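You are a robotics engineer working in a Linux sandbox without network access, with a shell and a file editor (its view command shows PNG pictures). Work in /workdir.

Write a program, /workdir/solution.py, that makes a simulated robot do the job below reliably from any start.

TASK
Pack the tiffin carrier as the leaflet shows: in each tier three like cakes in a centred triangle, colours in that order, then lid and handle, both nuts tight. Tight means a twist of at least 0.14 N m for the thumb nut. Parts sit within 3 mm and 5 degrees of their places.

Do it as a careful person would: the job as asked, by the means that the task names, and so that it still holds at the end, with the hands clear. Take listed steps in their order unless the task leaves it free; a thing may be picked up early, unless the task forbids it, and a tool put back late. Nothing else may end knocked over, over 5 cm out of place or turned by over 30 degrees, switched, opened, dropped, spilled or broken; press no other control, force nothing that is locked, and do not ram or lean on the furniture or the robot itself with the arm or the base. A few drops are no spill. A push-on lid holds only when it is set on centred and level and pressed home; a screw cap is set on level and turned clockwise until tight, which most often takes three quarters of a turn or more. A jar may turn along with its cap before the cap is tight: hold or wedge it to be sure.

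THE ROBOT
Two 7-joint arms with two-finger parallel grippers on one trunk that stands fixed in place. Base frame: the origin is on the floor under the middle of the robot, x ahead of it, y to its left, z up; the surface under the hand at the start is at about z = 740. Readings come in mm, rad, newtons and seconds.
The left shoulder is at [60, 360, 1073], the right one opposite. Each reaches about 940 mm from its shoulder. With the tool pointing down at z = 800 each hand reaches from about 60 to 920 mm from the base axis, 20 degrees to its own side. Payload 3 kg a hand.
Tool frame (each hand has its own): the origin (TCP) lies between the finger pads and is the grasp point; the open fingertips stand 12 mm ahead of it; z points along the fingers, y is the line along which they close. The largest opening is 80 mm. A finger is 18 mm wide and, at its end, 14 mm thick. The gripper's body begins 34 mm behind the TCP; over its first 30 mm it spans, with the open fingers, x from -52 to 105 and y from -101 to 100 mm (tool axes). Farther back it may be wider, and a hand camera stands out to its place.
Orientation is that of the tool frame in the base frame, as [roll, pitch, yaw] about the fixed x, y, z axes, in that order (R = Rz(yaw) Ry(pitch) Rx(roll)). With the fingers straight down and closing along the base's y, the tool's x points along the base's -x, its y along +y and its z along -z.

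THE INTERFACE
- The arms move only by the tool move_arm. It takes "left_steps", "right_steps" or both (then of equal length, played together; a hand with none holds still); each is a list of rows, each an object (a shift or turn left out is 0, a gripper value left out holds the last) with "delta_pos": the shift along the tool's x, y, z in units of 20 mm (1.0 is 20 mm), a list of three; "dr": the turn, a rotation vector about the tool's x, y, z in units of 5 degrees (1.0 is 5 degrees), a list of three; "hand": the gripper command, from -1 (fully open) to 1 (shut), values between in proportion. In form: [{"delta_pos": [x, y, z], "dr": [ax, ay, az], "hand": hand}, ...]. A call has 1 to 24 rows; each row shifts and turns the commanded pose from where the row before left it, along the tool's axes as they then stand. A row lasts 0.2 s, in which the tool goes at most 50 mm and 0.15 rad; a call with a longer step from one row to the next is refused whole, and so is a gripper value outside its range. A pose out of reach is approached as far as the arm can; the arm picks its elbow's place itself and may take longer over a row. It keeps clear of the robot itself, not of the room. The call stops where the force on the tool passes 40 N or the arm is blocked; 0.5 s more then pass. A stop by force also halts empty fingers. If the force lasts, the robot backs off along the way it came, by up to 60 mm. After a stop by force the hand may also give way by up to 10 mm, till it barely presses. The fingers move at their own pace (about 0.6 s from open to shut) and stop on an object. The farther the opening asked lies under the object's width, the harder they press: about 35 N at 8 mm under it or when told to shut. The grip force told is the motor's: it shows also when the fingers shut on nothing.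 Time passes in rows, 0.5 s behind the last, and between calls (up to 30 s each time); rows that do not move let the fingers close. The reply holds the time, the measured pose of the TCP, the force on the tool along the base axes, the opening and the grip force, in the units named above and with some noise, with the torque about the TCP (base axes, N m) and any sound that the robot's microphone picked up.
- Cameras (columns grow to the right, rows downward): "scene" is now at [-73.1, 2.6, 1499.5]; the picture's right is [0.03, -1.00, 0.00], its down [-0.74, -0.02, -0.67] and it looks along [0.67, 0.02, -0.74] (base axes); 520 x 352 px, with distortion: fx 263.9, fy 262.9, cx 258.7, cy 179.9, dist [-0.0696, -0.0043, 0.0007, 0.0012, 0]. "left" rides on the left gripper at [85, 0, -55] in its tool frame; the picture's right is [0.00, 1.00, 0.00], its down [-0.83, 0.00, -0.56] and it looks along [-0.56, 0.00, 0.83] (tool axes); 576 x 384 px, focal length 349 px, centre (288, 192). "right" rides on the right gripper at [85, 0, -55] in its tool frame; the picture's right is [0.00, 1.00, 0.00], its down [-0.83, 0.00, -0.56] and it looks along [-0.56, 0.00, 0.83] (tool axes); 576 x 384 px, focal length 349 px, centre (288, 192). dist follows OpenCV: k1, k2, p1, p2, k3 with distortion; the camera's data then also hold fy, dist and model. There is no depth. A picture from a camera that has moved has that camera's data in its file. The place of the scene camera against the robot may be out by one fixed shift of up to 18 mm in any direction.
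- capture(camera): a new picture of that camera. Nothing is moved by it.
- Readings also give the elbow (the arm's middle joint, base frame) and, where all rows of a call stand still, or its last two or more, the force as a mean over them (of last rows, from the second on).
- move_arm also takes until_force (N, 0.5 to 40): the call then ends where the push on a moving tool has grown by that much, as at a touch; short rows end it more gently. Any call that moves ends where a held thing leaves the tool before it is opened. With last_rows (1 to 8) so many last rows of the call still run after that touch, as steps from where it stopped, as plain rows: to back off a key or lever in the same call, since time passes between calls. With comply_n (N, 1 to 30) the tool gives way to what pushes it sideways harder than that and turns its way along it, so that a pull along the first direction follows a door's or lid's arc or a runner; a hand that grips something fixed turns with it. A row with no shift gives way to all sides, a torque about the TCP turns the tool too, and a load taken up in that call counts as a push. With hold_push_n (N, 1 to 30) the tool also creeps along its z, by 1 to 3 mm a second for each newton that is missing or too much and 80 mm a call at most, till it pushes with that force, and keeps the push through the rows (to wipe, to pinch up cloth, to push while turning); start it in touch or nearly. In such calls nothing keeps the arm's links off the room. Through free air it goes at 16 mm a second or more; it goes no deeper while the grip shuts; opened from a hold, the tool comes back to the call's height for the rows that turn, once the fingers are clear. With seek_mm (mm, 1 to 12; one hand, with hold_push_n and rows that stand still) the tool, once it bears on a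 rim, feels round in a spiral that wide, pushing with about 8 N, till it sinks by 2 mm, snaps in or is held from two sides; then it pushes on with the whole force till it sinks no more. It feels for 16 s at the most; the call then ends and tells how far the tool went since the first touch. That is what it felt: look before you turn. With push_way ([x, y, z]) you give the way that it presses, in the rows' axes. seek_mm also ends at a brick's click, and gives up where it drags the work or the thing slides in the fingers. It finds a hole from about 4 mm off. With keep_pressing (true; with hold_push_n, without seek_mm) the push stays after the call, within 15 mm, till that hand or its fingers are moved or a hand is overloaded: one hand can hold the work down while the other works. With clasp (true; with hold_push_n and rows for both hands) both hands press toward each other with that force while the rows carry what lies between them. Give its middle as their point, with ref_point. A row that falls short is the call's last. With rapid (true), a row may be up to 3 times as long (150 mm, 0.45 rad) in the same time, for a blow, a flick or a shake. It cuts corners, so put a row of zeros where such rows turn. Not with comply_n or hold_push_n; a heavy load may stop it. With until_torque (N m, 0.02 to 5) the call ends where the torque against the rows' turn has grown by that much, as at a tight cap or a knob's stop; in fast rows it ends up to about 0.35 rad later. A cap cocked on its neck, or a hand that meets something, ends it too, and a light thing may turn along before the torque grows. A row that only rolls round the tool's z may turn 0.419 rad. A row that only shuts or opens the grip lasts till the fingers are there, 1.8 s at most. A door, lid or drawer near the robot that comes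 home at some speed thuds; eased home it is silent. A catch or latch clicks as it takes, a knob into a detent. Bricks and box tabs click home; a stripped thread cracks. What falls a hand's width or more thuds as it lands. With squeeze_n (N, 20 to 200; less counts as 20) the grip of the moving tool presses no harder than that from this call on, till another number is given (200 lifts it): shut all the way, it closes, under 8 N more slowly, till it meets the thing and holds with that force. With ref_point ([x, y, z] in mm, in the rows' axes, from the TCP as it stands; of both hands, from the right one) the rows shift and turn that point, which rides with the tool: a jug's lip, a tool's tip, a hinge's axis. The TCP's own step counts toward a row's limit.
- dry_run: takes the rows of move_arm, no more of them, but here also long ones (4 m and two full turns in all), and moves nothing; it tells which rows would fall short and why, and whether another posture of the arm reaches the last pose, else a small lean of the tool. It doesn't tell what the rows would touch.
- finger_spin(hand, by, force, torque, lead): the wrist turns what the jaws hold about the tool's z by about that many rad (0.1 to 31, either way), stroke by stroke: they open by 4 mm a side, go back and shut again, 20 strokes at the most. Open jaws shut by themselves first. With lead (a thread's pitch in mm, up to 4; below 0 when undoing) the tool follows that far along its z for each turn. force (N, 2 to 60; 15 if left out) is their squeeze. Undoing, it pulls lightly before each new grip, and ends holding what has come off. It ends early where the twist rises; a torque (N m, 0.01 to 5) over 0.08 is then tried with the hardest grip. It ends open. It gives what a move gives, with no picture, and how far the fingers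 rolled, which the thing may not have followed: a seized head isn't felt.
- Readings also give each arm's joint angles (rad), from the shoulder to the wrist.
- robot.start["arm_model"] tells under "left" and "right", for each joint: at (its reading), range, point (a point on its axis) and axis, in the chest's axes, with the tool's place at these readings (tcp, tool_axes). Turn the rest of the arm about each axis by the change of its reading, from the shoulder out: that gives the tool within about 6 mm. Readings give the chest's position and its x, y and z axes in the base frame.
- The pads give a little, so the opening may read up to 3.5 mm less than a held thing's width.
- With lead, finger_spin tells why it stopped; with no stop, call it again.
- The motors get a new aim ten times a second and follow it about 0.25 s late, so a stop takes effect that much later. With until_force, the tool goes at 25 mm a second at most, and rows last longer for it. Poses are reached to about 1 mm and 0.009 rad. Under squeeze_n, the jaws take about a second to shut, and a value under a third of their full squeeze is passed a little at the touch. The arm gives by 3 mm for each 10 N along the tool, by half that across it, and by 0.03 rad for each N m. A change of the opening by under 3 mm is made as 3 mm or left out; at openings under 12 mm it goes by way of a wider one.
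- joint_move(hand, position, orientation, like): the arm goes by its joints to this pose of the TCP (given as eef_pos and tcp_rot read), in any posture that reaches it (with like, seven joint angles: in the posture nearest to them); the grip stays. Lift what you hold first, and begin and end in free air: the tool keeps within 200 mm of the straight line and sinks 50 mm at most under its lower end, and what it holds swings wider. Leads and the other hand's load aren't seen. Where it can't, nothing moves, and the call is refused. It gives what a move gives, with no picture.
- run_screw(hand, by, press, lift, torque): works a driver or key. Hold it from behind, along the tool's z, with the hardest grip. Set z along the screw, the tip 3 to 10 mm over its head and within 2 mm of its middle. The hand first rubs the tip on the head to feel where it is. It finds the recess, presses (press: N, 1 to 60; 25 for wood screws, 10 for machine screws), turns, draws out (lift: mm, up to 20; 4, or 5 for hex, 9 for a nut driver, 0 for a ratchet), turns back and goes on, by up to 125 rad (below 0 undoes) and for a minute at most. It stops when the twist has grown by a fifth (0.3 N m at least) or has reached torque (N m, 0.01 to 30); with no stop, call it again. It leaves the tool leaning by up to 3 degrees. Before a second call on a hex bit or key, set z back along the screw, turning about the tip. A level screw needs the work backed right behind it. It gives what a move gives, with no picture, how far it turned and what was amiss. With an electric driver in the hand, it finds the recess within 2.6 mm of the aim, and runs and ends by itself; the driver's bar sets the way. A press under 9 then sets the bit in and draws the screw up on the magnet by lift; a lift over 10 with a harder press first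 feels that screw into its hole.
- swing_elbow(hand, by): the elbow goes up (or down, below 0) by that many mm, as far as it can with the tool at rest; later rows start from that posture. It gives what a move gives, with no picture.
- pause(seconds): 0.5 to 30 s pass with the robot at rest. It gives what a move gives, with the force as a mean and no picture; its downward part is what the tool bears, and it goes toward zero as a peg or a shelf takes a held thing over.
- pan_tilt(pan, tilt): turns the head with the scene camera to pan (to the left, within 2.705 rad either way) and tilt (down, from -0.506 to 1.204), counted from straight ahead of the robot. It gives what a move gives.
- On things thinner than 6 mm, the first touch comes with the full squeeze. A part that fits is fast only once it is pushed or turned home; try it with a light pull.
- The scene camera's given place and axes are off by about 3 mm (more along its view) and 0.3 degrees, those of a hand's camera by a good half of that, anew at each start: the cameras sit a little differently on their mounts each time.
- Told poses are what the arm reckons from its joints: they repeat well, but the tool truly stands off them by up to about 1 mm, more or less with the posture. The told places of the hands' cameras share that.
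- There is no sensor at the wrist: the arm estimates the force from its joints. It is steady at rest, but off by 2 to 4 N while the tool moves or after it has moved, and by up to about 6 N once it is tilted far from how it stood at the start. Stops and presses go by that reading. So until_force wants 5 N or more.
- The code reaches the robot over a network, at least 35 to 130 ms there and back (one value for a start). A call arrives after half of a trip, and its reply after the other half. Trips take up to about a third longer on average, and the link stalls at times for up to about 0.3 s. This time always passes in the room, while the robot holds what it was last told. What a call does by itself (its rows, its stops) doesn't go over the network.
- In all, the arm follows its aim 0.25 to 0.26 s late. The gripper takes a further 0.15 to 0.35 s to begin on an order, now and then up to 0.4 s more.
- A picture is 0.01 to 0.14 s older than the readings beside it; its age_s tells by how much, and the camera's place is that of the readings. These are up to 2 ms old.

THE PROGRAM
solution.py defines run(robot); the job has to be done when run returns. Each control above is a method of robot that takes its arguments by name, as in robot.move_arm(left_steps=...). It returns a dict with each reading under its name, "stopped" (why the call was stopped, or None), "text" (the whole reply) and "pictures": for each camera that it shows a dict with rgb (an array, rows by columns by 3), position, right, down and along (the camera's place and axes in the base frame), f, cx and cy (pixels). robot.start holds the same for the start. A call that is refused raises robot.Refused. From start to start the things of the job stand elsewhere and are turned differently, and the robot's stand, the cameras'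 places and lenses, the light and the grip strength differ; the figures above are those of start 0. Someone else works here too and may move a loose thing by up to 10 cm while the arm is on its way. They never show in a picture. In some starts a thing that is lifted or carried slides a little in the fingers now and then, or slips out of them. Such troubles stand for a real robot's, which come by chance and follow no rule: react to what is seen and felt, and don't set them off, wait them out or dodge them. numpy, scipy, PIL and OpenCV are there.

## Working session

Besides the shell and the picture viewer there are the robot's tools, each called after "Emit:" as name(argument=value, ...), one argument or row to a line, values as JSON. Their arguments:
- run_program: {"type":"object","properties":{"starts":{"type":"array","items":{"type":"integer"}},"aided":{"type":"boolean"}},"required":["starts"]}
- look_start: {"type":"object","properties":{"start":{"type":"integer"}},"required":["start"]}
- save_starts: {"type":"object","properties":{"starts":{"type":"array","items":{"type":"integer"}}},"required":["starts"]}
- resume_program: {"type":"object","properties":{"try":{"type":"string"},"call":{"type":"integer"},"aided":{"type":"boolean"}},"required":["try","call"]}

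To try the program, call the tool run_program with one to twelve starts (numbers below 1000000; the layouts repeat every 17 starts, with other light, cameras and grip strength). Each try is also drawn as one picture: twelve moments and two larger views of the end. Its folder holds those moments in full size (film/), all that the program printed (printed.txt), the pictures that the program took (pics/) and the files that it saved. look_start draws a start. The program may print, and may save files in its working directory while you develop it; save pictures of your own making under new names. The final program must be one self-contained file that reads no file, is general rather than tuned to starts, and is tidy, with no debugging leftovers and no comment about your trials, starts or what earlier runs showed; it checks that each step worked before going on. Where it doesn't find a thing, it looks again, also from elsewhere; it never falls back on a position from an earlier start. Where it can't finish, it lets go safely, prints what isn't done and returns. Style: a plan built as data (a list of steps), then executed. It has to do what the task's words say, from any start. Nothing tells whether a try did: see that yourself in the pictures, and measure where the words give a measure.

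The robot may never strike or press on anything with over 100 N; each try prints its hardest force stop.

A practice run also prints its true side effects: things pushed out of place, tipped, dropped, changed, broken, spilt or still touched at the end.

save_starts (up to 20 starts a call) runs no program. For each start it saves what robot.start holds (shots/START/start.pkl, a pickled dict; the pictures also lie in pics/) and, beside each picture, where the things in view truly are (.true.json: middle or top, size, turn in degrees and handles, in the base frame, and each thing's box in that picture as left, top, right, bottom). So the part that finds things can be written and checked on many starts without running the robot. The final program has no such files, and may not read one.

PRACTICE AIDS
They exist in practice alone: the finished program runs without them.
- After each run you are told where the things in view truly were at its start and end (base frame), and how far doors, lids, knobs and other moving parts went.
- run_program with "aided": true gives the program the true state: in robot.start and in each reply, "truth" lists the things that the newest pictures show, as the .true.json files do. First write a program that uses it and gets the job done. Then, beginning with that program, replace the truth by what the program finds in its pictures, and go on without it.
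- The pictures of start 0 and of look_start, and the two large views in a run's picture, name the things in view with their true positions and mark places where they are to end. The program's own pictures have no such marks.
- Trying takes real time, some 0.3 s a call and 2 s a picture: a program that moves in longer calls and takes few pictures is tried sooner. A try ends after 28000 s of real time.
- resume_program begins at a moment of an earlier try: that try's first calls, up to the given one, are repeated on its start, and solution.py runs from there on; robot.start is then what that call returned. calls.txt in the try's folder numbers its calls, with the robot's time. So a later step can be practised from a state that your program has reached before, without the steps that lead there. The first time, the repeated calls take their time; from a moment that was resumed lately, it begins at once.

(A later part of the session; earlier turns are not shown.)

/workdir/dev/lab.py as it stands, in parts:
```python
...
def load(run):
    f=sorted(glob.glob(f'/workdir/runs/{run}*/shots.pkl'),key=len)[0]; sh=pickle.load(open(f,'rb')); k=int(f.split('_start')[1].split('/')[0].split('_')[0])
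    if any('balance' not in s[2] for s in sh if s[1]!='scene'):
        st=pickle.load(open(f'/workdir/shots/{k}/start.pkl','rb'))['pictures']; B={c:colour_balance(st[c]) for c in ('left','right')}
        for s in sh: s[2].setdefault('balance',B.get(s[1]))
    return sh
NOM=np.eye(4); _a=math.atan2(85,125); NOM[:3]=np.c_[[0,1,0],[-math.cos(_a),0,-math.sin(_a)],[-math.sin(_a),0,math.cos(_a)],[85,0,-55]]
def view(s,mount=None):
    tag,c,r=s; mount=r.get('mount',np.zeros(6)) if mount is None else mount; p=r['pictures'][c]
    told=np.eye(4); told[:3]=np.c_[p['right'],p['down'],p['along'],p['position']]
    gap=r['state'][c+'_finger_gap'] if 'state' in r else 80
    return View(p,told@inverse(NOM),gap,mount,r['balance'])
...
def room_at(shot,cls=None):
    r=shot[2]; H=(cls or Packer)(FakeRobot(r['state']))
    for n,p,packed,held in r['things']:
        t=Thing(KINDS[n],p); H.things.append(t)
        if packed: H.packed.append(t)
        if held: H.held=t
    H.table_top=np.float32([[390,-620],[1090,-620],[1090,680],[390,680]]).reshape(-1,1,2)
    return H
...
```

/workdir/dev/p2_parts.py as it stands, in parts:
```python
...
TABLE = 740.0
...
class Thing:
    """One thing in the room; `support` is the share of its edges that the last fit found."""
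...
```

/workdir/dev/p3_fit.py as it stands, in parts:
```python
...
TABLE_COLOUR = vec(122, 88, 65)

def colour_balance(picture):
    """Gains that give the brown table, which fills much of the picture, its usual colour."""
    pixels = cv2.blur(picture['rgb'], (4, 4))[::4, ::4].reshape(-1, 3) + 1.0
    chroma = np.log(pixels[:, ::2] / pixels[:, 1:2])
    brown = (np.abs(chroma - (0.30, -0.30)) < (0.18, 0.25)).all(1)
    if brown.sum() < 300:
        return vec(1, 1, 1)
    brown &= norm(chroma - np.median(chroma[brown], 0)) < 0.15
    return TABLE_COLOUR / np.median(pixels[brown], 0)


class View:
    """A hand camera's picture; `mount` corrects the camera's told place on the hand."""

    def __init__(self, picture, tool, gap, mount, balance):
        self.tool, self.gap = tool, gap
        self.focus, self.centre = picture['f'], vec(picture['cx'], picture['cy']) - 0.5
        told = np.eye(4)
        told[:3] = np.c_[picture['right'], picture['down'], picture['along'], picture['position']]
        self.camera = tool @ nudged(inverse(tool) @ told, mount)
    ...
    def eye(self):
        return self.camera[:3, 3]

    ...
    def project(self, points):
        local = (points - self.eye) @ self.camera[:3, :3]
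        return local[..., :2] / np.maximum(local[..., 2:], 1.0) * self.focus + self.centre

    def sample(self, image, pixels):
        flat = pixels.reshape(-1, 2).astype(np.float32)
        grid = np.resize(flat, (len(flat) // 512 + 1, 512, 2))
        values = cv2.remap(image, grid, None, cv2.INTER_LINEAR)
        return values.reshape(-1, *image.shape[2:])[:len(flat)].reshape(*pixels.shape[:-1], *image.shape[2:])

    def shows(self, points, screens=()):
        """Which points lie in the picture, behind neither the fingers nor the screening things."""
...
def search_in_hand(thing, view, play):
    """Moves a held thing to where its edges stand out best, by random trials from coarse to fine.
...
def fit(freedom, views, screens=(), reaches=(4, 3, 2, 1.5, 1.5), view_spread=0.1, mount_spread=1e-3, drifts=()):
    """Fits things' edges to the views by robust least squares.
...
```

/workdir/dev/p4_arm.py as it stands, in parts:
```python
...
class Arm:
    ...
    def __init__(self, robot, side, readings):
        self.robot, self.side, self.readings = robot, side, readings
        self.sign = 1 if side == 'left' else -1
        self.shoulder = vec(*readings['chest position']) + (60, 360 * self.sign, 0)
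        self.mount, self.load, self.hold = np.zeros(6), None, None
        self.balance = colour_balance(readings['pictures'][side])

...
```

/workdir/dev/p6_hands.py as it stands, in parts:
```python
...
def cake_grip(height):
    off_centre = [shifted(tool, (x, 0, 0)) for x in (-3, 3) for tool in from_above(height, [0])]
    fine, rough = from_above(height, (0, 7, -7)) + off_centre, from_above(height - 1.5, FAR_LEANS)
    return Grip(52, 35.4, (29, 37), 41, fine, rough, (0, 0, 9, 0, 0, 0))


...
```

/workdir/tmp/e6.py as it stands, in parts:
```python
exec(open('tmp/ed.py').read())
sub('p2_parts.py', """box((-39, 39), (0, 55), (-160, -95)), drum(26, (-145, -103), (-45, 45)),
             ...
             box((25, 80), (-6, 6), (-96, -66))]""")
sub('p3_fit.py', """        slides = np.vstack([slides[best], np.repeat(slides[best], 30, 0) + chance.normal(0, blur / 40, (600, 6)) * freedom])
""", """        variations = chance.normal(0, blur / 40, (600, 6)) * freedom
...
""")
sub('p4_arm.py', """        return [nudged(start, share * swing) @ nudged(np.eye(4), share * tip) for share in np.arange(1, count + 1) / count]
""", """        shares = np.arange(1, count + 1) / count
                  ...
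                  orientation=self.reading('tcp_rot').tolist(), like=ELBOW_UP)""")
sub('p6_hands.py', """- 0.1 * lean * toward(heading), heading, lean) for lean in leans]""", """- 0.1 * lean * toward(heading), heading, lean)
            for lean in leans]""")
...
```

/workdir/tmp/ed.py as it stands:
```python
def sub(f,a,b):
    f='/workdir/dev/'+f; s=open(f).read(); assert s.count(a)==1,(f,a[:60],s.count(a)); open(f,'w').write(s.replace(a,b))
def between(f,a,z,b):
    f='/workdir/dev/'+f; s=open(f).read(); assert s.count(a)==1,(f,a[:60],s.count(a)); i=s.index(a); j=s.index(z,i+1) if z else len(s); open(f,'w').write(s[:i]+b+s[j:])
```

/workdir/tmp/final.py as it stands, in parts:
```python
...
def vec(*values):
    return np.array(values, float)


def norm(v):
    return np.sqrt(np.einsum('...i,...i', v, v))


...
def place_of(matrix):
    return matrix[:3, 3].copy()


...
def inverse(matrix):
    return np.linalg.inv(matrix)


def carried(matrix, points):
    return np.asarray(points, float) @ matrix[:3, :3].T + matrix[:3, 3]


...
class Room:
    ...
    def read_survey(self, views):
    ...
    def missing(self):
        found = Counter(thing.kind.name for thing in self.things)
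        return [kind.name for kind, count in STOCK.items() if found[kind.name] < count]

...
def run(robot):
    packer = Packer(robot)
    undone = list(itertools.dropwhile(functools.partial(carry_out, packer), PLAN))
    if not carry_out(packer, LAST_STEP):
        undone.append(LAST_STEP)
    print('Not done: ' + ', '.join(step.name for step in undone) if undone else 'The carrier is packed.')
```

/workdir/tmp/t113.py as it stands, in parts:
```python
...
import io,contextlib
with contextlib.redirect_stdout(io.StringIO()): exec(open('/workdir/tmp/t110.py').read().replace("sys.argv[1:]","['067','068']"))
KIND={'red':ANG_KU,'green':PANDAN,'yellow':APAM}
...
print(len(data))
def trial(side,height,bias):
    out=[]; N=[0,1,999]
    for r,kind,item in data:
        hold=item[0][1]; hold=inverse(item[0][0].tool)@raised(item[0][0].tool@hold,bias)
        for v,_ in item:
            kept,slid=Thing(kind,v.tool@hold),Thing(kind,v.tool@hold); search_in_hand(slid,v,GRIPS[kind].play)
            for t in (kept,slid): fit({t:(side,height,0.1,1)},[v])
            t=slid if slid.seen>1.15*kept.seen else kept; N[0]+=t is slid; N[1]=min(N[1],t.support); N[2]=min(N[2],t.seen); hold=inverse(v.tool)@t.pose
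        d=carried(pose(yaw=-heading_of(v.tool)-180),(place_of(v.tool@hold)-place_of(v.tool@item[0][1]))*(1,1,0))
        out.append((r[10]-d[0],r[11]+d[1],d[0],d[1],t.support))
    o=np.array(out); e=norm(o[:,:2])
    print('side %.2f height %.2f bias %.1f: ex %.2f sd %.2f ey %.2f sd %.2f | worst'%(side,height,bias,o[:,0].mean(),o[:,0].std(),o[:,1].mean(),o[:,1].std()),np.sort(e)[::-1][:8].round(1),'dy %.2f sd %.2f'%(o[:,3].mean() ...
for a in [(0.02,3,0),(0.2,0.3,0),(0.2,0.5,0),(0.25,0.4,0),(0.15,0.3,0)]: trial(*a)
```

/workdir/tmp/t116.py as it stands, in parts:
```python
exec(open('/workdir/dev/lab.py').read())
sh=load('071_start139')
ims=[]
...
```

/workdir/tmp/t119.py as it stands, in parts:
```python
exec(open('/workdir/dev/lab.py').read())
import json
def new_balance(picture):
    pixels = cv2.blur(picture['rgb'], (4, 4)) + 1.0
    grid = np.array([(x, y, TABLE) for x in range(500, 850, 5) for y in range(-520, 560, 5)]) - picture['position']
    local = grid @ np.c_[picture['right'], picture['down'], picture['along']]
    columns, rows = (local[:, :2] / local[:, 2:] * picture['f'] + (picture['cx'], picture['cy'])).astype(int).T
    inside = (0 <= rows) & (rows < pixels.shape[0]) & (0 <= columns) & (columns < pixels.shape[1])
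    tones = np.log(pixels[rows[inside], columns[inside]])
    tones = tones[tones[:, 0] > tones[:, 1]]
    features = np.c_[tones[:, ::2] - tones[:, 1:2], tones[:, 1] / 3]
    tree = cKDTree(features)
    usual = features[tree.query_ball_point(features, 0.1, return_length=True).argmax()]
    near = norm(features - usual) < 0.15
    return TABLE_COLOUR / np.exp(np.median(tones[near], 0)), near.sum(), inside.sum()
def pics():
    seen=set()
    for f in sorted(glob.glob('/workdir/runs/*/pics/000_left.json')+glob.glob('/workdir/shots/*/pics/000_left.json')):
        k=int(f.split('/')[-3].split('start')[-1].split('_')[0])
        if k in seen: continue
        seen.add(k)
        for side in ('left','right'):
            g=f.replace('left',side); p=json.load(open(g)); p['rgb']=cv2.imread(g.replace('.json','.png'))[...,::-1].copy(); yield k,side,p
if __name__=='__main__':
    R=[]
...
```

```bash
cd /workdir; cat > tmp/e7.py <<'EOF'
exec(open('tmp/ed.py').read())
between('p3_fit.py', "def colour_balance(picture):", "class View:", '''def colour_balance(view):
    """Gains that give the table, the commonest reddish thing in the space before the robot, its usual brown."""
    spots = np.array([(x, y, TABLE) for x in range(500, 850, 6) for y in range(-520, 560, 6)])
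    colours = view.sample(view.rgb, view.project(spots))[view.shows(spots)] + 1
    colours = colours[colours[:, 0] > colours[:, 1]]
    if len(colours) < 100:
        return vec(1, 1, 1)
    tones = np.log(np.c_[colours[:, ::2] / colours[:, 1:2], np.cbrt(colours[:, 1])])
    commonest = tones[cKDTree(tones).query_ball_point(tones, 0.1, return_length=True).argmax()]
    return TABLE_COLOUR / np.median(colours[norm(tones - commonest) < 0.15], 0)


''')
sub('p4_arm.py', "colour_balance(readings['pictures'][side])", "colour_balance(View(readings['pictures'][side], self.pose, self.gap, self.mount, 1.0))")
sub('p6_hands.py', "fine, rough, (0, 0, 9, 0, 0, 0))", "fine, rough, (3.5, 0, 0, 0, 0, 0))")
EOF
cp dev/p3_fit.py tmp/p3_old.py; python3 tmp/e7.py; grep -n "class FakeRobot" -A8 dev/lab.py
cat > tmp/t120.py <<'EOF'
exec(open('/workdir/dev/lab.py').read())
s=open('/workdir/tmp/t119.py').read(); exec(s[s.index('import json'):s.index('if __name__')])
def start_view(p):
    told=np.eye(4); told[:3]=np.c_[p['right'],p['down'],p['along'],p['position']]
    return View(p,told@inverse(NOM),80,np.zeros(6),1.0)
if __name__=='__main__':
    d=np.array([np.log(colour_balance(start_view(p))/new_balance(p)[0]) for k,side,p in pics()]); print(d.min(0),d.max(0),d.mean(0))
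    P={side:p for k,side,p in pics() if k==139}; sh=load('071_start139')[:8]
    for x in sh: x[2]['balance']=colour_balance(start_view(P[x[1]]))
    R=room_at(sh[0]); R.read_survey([view(x) for x in sh]); print(R.missing(),[(t.kind.name,round(t.support,2)) for t in R.things])
EOF
python3 - <<'EOF'
s=open('/workdir/tmp/t113.py').read()
s=s.replace("['067','068']","['067','068','071']").replace("for a in [(0.02,3,0),(0.2,0.3,0),(0.2,0.5,0),(0.25,0.4,0),(0.15,0.3,0)]","for a in [(0.2,0.3,0)]")
s=s.replace("d=carried(","ref=item[0][1] if r[0]<'071' else used(r,item,kind)\n        d=carried(").replace("place_of(v.tool@item[0][1]))","place_of(v.tool@ref))")
s=s.replace("def trial(","""def used(r,item,kind):
    hold=item[0][1]
    for v,_ in item:
        kept,slid=Thing(kind,v.tool@hold),Thing(kind,v.tool@hold); search_in_hand(slid,v,(0,0,9,0,0,0))
        for t in (kept,slid): fit({t:(0.2,0.3,0.1,1)},[v])
        hold=inverse(v.tool)@(slid if slid.seen>1.15*kept.seen else kept).pose
    return hold
def trial(""")
open('/workdir/tmp/t121.py','w').write(s)
EOF
python3 tmp/t121.py; python3 tmp/t120.py
```

```text
74:class FakeRobot:
75-    def __init__(s,state):
76-        s.start={'chest position':[0,0,1073],'pictures':{c:{'rgb':np.zeros((8,8,3),np.uint8)} for c in ('left','right')},**state}
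77-def room_at(shot,cls=None):
78-    r=shot[2]; H=(cls or Packer)(FakeRobot(r['state']))
79-    for n,p,packed,held in r['things']:
80-        t=Thing(KINDS[n],p); H.things.append(t)
81-        if packed: H.packed.append(t)
82-        if held: H.held=t
318
side 0.20 height 0.30 bias 0.0: ex 0.28 sd 0.55 ey 0.09 sd 0.38 | worst [2.6 1.9 1.7 1.6 1.6 1.6 1.6 1.5] dy 0.04 sd 0.27 sup 0.90 [2, np.float64(0.5309734513274337), 34]
[-0.   -0.01 -0.01] [0.01 0.02 0.02] [0. 0. 0.]Traceback (most recent call last):
  File "/workdir/tmp/t120.py", line 10, in <module>
    R=room_at(sh[0]); R.read_survey([view(x) for x in sh]); print(R.missing(),[(t.kind.name,round(t.support,2)) for t in R.things])
  File "<string>", line 78, in room_at
  File "/workdir/dev/p7_pack.py", line 16, in __init__
    super().__init__(robot)
    ~~~~~~~~~~~~~~~~^^^^^^^
  File "/workdir/dev/p6_hands.py", line 66, in __init__
    super().__init__(robot)
    ~~~~~~~~~~~~~~~~^^^^^^^
  File "/workdir/dev/p5_room.py", line 42, in __init__
    self.arms = [Arm(robot, side, readings) for side in ('left', 'right')]
                 ~~~^^^^^^^^^^^^^^^^^^^^^^^
  File "/workdir/dev/p4_arm.py", line 29, in __init__
    self.balance = colour_balance(View(readings['pictures'][side], self.pose, self.gap, self.mount, 1.0))
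                                  ~~~~^^^^^^^^^^^^^^^^^^^^^^^^^^^^^^^^^^^^^^^^^^^^^^^^^^^^^^^^^^^^^^^^^^
  File "/workdir/dev/p3_fit.py", line 24, in __init__
    self.focus, self.centre = picture['f'], vec(picture['cx'], picture['cy']) - 0.5
                              ~~~~~~~^^^^^
KeyError: 'f'
```

Emit:
save_starts(
  starts=[220,221,222,223,224,225,226,227,228,229,230,231,232,233,234,235,236,237,238,239],
)

```text
shots/220: start.pkl, pics/000_scene.true.json, pics/000_right.true.json, pics/000_left.true.json
shots/221: start.pkl, pics/000_scene.true.json, pics/000_right.true.json, pics/000_left.true.json
shots/222: start.pkl, pics/000_scene.true.json, pics/000_right.true.json, pics/000_left.true.json
shots/223: start.pkl, pics/000_scene.true.json, pics/000_right.true.json, pics/000_left.true.json
shots/224: start.pkl, pics/000_scene.true.json, pics/000_right.true.json, pics/000_left.true.json
shots/225: start.pkl, pics/000_scene.true.json, pics/000_right.true.json, pics/000_left.true.json
shots/226: start.pkl, pics/000_scene.true.json, pics/000_right.true.json, pics/000_left.true.json
shots/227: start.pkl, pics/000_scene.true.json, pics/000_right.true.json, pics/000_left.true.json
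shots/228: start.pkl, pics/000_scene.true.json, pics/000_right.true.json, pics/000_left.true.json
shots/229: start.pkl, pics/000_scene.true.json, pics/000_right.true.json, pics/000_left.true.json
shots/230: start.pkl, pics/000_scene.true.json, pics/000_right.true.json, pics/000_left.true.json
shots/231: start.pkl, pics/000_scene.true.json, pics/000_right.true.json, pics/000_left.true.json
shots/232: start.pkl, pics/000_scene.true.json, pics/000_right.true.json, pics/000_left.true.json
shots/233: start.pkl, pics/000_scene.true.json, pics/000_right.true.json, pics/000_left.true.json
shots/234: start.pkl, pics/000_scene.true.json, pics/000_right.true.json, pics/000_left.true.json
shots/235: start.pkl, pics/000_scene.true.json, pics/000_right.true.json, pics/000_left.true.json
shots/236: start.pkl, pics/000_scene.true.json, pics/000_right.true.json, pics/000_left.true.json
shots/237: start.pkl, pics/000_scene.true.json, pics/000_right.true.json, pics/000_left.true.json
shots/238: start.pkl, pics/000_scene.true.json, pics/000_right.true.json, pics/000_left.true.json
shots/239: start.pkl, pics/000_scene.true.json, pics/000_right.true.json, pics/000_left.true.json
```

Emit:
save_starts(
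  starts=[240,241,242,243,244,245,246,247,248,249,250,251,252,253,254,255,256,257,258,259],
)

```text
shots/240: start.pkl, pics/000_scene.true.json, pics/000_right.true.json, pics/000_left.true.json
shots/241: start.pkl, pics/000_scene.true.json, pics/000_right.true.json, pics/000_left.true.json
shots/242: start.pkl, pics/000_scene.true.json, pics/000_right.true.json, pics/000_left.true.json
shots/243: start.pkl, pics/000_scene.true.json, pics/000_right.true.json, pics/000_left.true.json
shots/244: start.pkl, pics/000_scene.true.json, pics/000_right.true.json, pics/000_left.true.json
shots/245: start.pkl, pics/000_scene.true.json, pics/000_right.true.json, pics/000_left.true.json
shots/246: start.pkl, pics/000_scene.true.json, pics/000_right.true.json, pics/000_left.true.json
shots/247: start.pkl, pics/000_scene.true.json, pics/000_right.true.json, pics/000_left.true.json
shots/248: start.pkl, pics/000_scene.true.json, pics/000_right.true.json, pics/000_left.true.json
shots/249: start.pkl, pics/000_scene.true.json, pics/000_right.true.json, pics/000_left.true.json
shots/250: start.pkl, pics/000_scene.true.json, pics/000_right.true.json, pics/000_left.true.json
shots/251: start.pkl, pics/000_scene.true.json, pics/000_right.true.json, pics/000_left.true.json
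shots/252: start.pkl, pics/000_scene.true.json, pics/000_right.true.json, pics/000_left.true.json
shots/253: start.pkl, pics/000_scene.true.json, pics/000_right.true.json, pics/000_left.true.json
shots/254: start.pkl, pics/000_scene.true.json, pics/000_right.true.json, pics/000_left.true.json
shots/255: start.pkl, pics/000_scene.true.json, pics/000_right.true.json, pics/000_left.true.json
shots/256: start.pkl, pics/000_scene.true.json, pics/000_right.true.json, pics/000_left.true.json
shots/257: start.pkl, pics/000_scene.true.json, pics/000_right.true.json, pics/000_left.true.json
shots/258: start.pkl, pics/000_scene.true.json, pics/000_right.true.json, pics/000_left.true.json
shots/259: start.pkl, pics/000_scene.true.json, pics/000_right.true.json, pics/000_left.true.json
```

Emit:
save_starts(
  starts=[260,261,262,263,264,265,266,267,268,269,270,271,272,273,274,275,276,277,278,279],
)

```text
shots/260: start.pkl, pics/000_scene.true.json, pics/000_right.true.json, pics/000_left.true.json
shots/261: start.pkl, pics/000_scene.true.json, pics/000_right.true.json, pics/000_left.true.json
shots/262: start.pkl, pics/000_scene.true.json, pics/000_right.true.json, pics/000_left.true.json
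shots/263: start.pkl, pics/000_scene.true.json, pics/000_right.true.json, pics/000_left.true.json
shots/264: start.pkl, pics/000_scene.true.json, pics/000_right.true.json, pics/000_left.true.json
shots/265: start.pkl, pics/000_scene.true.json, pics/000_right.true.json, pics/000_left.true.json
shots/266: start.pkl, pics/000_scene.true.json, pics/000_right.true.json, pics/000_left.true.json
shots/267: start.pkl, pics/000_scene.true.json, pics/000_right.true.json, pics/000_left.true.json
shots/268: start.pkl, pics/000_scene.true.json, pics/000_right.true.json, pics/000_left.true.json
shots/269: start.pkl, pics/000_scene.true.json, pics/000_right.true.json, pics/000_left.true.json
shots/270: start.pkl, pics/000_scene.true.json, pics/000_right.true.json, pics/000_left.true.json
shots/271: start.pkl, pics/000_scene.true.json, pics/000_right.true.json, pics/000_left.true.json
shots/272: start.pkl, pics/000_scene.true.json, pics/000_right.true.json, pics/000_left.true.json
shots/273: start.pkl, pics/000_scene.true.json, pics/000_right.true.json, pics/000_left.true.json
shots/274: start.pkl, pics/000_scene.true.json, pics/000_right.true.json, pics/000_left.true.json
shots/275: start.pkl, pics/000_scene.true.json, pics/000_right.true.json, pics/000_left.true.json
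shots/276: start.pkl, pics/000_scene.true.json, pics/000_right.true.json, pics/000_left.true.json
shots/277: start.pkl, pics/000_scene.true.json, pics/000_right.true.json, pics/000_left.true.json
shots/278: start.pkl, pics/000_scene.true.json, pics/000_right.true.json, pics/000_left.true.json
shots/279: start.pkl, pics/000_scene.true.json, pics/000_right.true.json, pics/000_left.true.json
```

Emit:
save_starts(
  starts=[280,281,282,283,284,285,286,287,288,289,290,291,292,293,294,295,296,297,298,299],
)

```text
shots/280: start.pkl, pics/000_scene.true.json, pics/000_right.true.json, pics/000_left.true.json
shots/281: start.pkl, pics/000_scene.true.json, pics/000_right.true.json, pics/000_left.true.json
shots/282: start.pkl, pics/000_scene.true.json, pics/000_right.true.json, pics/000_left.true.json
shots/283: start.pkl, pics/000_scene.true.json, pics/000_right.true.json, pics/000_left.true.json
shots/284: start.pkl, pics/000_scene.true.json, pics/000_right.true.json, pics/000_left.true.json
shots/285: start.pkl, pics/000_scene.true.json, pics/000_right.true.json, pics/000_left.true.json
shots/286: start.pkl, pics/000_scene.true.json, pics/000_right.true.json, pics/000_left.true.json
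shots/287: start.pkl, pics/000_scene.true.json, pics/000_right.true.json, pics/000_left.true.json
shots/288: start.pkl, pics/000_scene.true.json, pics/000_right.true.json, pics/000_left.true.json
shots/289: start.pkl, pics/000_scene.true.json, pics/000_right.true.json, pics/000_left.true.json
shots/290: start.pkl, pics/000_scene.true.json, pics/000_right.true.json, pics/000_left.true.json
shots/291: start.pkl, pics/000_scene.true.json, pics/000_right.true.json, pics/000_left.true.json
shots/292: start.pkl, pics/000_scene.true.json, pics/000_right.true.json, pics/000_left.true.json
shots/293: start.pkl, pics/000_scene.true.json, pics/000_right.true.json, pics/000_left.true.json
shots/294: start.pkl, pics/000_scene.true.json, pics/000_right.true.json, pics/000_left.true.json
shots/295: start.pkl, pics/000_scene.true.json, pics/000_right.true.json, pics/000_left.true.json
shots/296: start.pkl, pics/000_scene.true.json, pics/000_right.true.json, pics/000_left.true.json
shots/297: start.pkl, pics/000_scene.true.json, pics/000_right.true.json, pics/000_left.true.json
shots/298: start.pkl, pics/000_scene.true.json, pics/000_right.true.json, pics/000_left.true.json
shots/299: start.pkl, pics/000_scene.true.json, pics/000_right.true.json, pics/000_left.true.json
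```

```bash
cd /workdir; python3 - <<'EOF'
s=open('dev/lab.py').read()
s=s.replace("{'rgb':np.zeros((8,8,3),np.uint8)}","{'rgb':np.zeros((8,8,3),np.uint8),'f':349,'cx':288,'cy':192,'right':[0,1,0],'down':[1,0,0],'along':[0,0,-1],'position':[500,0,1000]}")
open('dev/lab.py','w').write(s)
EOF
python3 tmp/t120.py; cat > tmp/t122.py <<'EOF'
__name__='x'; exec(open('/workdir/tmp/t120.py').read())
R=[]; I={}
for k,side,p in pics():
    v=start_view(p); b=colour_balance(v); g=p['rgb'].astype(np.float32).mean(2); bal=v.rgb*b
    hp=g-cv2.GaussianBlur(g,(0,0),1.0); table=norm(np.log((cv2.blur(bal,(7,7))+1)/TABLE_COLOUR))<0.15
    noise=np.median(np.abs(hp[table]))*1.48*b[1]
    m=v.open==0; m[:6]=m[-6:]=m[:,:6]=m[:,-6:]=False; m=cv2.dilate(np.uint8(m),np.ones((9,9)))>0
    grad=lambda s:np.percentile(norm(np.dstack(np.gradient(cv2.GaussianBlur(g,(0,0),s))))[m],98)
    sharp=grad(0.6)/grad(2.5)
    fing=bal[cv2.erode(np.uint8(v.open==0),np.ones((15,15)))>0]; white=np.median(fing[fing[:,1]>np.percentile(fing[:,1],85)],0); dark=np.percentile(fing[:,1],20)
    R.append((k,side=='left',*np.log(b[::2]/b[1]),b[1],noise,sharp,*np.log(white[::2]/white[1]),white[1],dark,(p['rgb'].max(2)>250).mean())); I[k,side=='left']=np.clip(p['rgb']*b,0,255).astype(np.uint8)
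R=np.array(R); names='castR castB gain noise sharp whiteR whiteB white dark clip'.split(); pickle.dump((R,names),open('/workdir/tmp/cams.pkl','wb'))
for j,n in enumerate(names):
    c=R[:,j+2]; o=np.argsort(c); f=lambda o:' '.join('%d%s:%.2f'%(R[i,0],'rl'[int(R[i,1])],c[i]) for i in o)
    print('%-7s med %.2f sd %.2f | lo %s | hi %s'%(n,np.median(c),c.std(),f(o[:4]),f(o[::-1][:4])))
EOF
python3 tmp/t122.py
```

```text
[-0.01 -0.01 -0.01] [0.01 0.02 0.02] [0. 0. 0.]
['leaflet'] [('tray', 0.0), ('frame', np.float64(0.93)), ('lid', np.float64(1.0)), ('handle', np.float64(0.68)), ('green tier', np.float64(0.99)), ('pink tier', np.float64(0.99)), ('cream tier', np.float64(0.99)), ('thumb nut', np.float64(1.0)), ('thumb nut', np.float64(1.0)), ('red cake', np.float64(1.0)), ('red cake', np.float64(1.0)), ('red cake', np.float64(1.0)), ('green cake', np.float64(0.8)), ('green cake', np.float64(0.98)), ('green cake', np.float64(0.97)), ('yellow cake', np.float64(1.0)), ('yellow cake', np.float64(1.0)), ('yellow cake', np.float64(1.0))]
castR   med 0.04 sd 0.03 | lo 139l:-0.17 37l:-0.07 200l:-0.06 243r:-0.05 | hi 7r:0.17 256r:0.16 8r:0.12 207r:0.12
castB   med 0.04 sd 0.04 | lo 235l:-0.07 134l:-0.07 8l:-0.07 222l:-0.07 | hi 243r:0.16 212r:0.15 36l:0.15 1l:0.14
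gain    med 0.95 sd 0.10 | lo 265l:0.62 33l:0.72 246l:0.72 272l:0.72 | hi 277l:1.50 212r:1.35 141l:1.24 58r:1.24
noise   med 1.23 sd 0.38 | lo 265l:0.52 285l:0.54 151l:0.55 150r:0.56 | hi 212r:2.29 4r:2.29 63r:2.20 139l:2.20
sharp   med 2.37 sd 0.28 | lo 281r:1.78 298l:1.79 242r:1.81 138r:1.84 | hi 204l:3.35 256l:3.13 262l:3.12 120l:3.05
whiteR  med 0.04 sd 0.01 | lo 30l:-0.00 265l:0.01 286l:0.02 243r:0.02 | hi 234l:0.06 234r:0.06 115r:0.06 13r:0.06
whiteB  med -0.02 sd 0.01 | lo 108r:-0.06 270r:-0.06 206r:-0.05 205l:-0.05 | hi 265l:0.04 243r:0.01 212r:0.01 277l:0.01
white   med 181.64 sd 10.25 | lo 9r:156.76 287l:158.70 265l:158.76 202r:160.16 | hi 288r:213.11 205l:209.89 234r:208.41 128l:208.26
dark    med 48.69 sd 2.62 | lo 115l:39.02 37r:41.84 281r:42.27 287l:42.52 | hi 234r:58.88 288r:57.19 24l:55.11 11r:54.90
clip    med 0.00 sd 0.02 | lo 9l:0.00 29l:0.00 24l:0.00 22r:0.00 | hi 265l:0.19 33l:0.12 255r:0.10 272l:0.09
```

```bash
cd /workdir; cat > tmp/t123.py <<'EOF'
__name__='x'; exec(open('/workdir/tmp/t120.py').read())
import copy
def survey(run,gl=(1,1,1),gr=(1,1,1),keep=False):
    sh=load(run)[:8]; G={'left':np.array(gl),'right':np.array(gr)}; B={}
    d=sorted(glob.glob(f'/workdir/runs/{run}*'),key=len)[0]
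    for side in G:
        p=json.load(open(d+'/pics/000_%s.json'%side)); p['rgb']=cv2.imread(d+'/pics/000_%s.png'%side)[...,::-1].copy()
        if tuple(G[side])!=(1,1,1): G[side]=G[side]*colour_balance(start_view(p))
        p['rgb']=np.clip(p['rgb']*G[side],0,255).astype(np.uint8); B[side]=colour_balance(start_view(p))
    for x in sh:
        p=x[2]['pictures'][x[1]]; p['rgb']=np.clip(p['rgb']*G[x[1]],0,255).astype(np.uint8); x[2]['balance']=B[x[1]]
    R=room_at(sh[0]); V=[view(x) for x in sh]; R.read_survey(V)
    W={}
    for t in R.things: W.setdefault(t.kind.name,[]).append((t.likeness,t.support))
    print(run[-8:],gl,gr,R.missing(),' '.join('%s %.2f%s'%(k[:1]+k[-4:],min(x[0] for x in v),'/%.2f'%min(x[1] for x in v) if v[0][1] else '') for k,v in W.items() if min(x[0] for x in v)<0.6 or 0<min(x[1] for x in v)<0.75),flush=True)
    return R,V
if len(sys.argv)>1:
    for a in eval(sys.argv[1]): survey(*a)
EOF
export OMP_NUM_THREADS=1; W="(1.3,1.08,0.95)"; H="(1.65,1.6,1.5)"; C="(1.1,1.3,1.45)"; D="(.6,.62,.6)"
(python3 tmp/t123.py "[('071_start139',),('063_start33',)]+[('068_start125',g,g) for g in ($W,$H,$C,$D)]+[('068_start128',g,g) for g in ($W,$H,$C)]" > tmp/a.txt & python3 tmp/t123.py "[(r,g,g) for r in ('068_start131','068_start134') for g in ((1,1,1),$W,$H,$C,$D)]" > tmp/b.txt; wait); cat tmp/a.txt tmp/b.txt
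```

```text
start139 (1, 1, 1) (1, 1, 1) ['leaflet'] hndle 0.80/0.68 gcake 0.54/0.80
_start33 (1, 1, 1) (1, 1, 1) [] 
start125 (1.3, 1.08, 0.95) (1.3, 1.08, 0.95) ['green cake'] 
start125 (1.65, 1.6, 1.5) (1.65, 1.6, 1.5) ['leaflet', 'green cake', 'yellow cake'] frame 0.54/0.93 hndle 0.41/0.94 ptier 0.55/0.98 ctier 0.55/0.98
start125 (1.1, 1.3, 1.45) (1.1, 1.3, 1.45) [] gcake 0.35/0.73
start125 (0.6, 0.62, 0.6) (0.6, 0.62, 0.6) [] gcake 0.87/0.71
start128 (1.3, 1.08, 0.95) (1.3, 1.08, 0.95) ['green cake'] lflet 0.44
start128 (1.65, 1.6, 1.5) (1.65, 1.6, 1.5) ['leaflet', 'frame', 'lid', 'handle', 'cream tier', 'green cake', 'yellow cake'] 
start128 (1.1, 1.3, 1.45) (1.1, 1.3, 1.45) ['green cake'] lflet 0.58
start131 (1, 1, 1) (1, 1, 1) [] 
start131 (1.3, 1.08, 0.95) (1.3, 1.08, 0.95) ['leaflet', 'handle', 'green cake'] 
start131 (1.65, 1.6, 1.5) (1.65, 1.6, 1.5) ['leaflet', 'frame', 'handle', 'green cake', 'yellow cake'] ptier 0.55/0.99 ctier 0.50/0.99 ycake 0.54/1.00
start131 (1.1, 1.3, 1.45) (1.1, 1.3, 1.45) [] 
start131 (0.6, 0.62, 0.6) (0.6, 0.62, 0.6) [] 
start134 (1, 1, 1) (1, 1, 1) [] 
start134 (1.3, 1.08, 0.95) (1.3, 1.08, 0.95) ['green cake'] hndle 0.55/0.78
start134 (1.65, 1.6, 1.5) (1.65, 1.6, 1.5) ['leaflet', 'handle', 'green cake', 'yellow cake'] frame 0.53/0.79 ctier 0.40/0.96
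start134 (1.1, 1.3, 1.45) (1.1, 1.3, 1.45) [] gcake 0.48/0.78
start134 (0.6, 0.62, 0.6) (0.6, 0.62, 0.6) [] 
```

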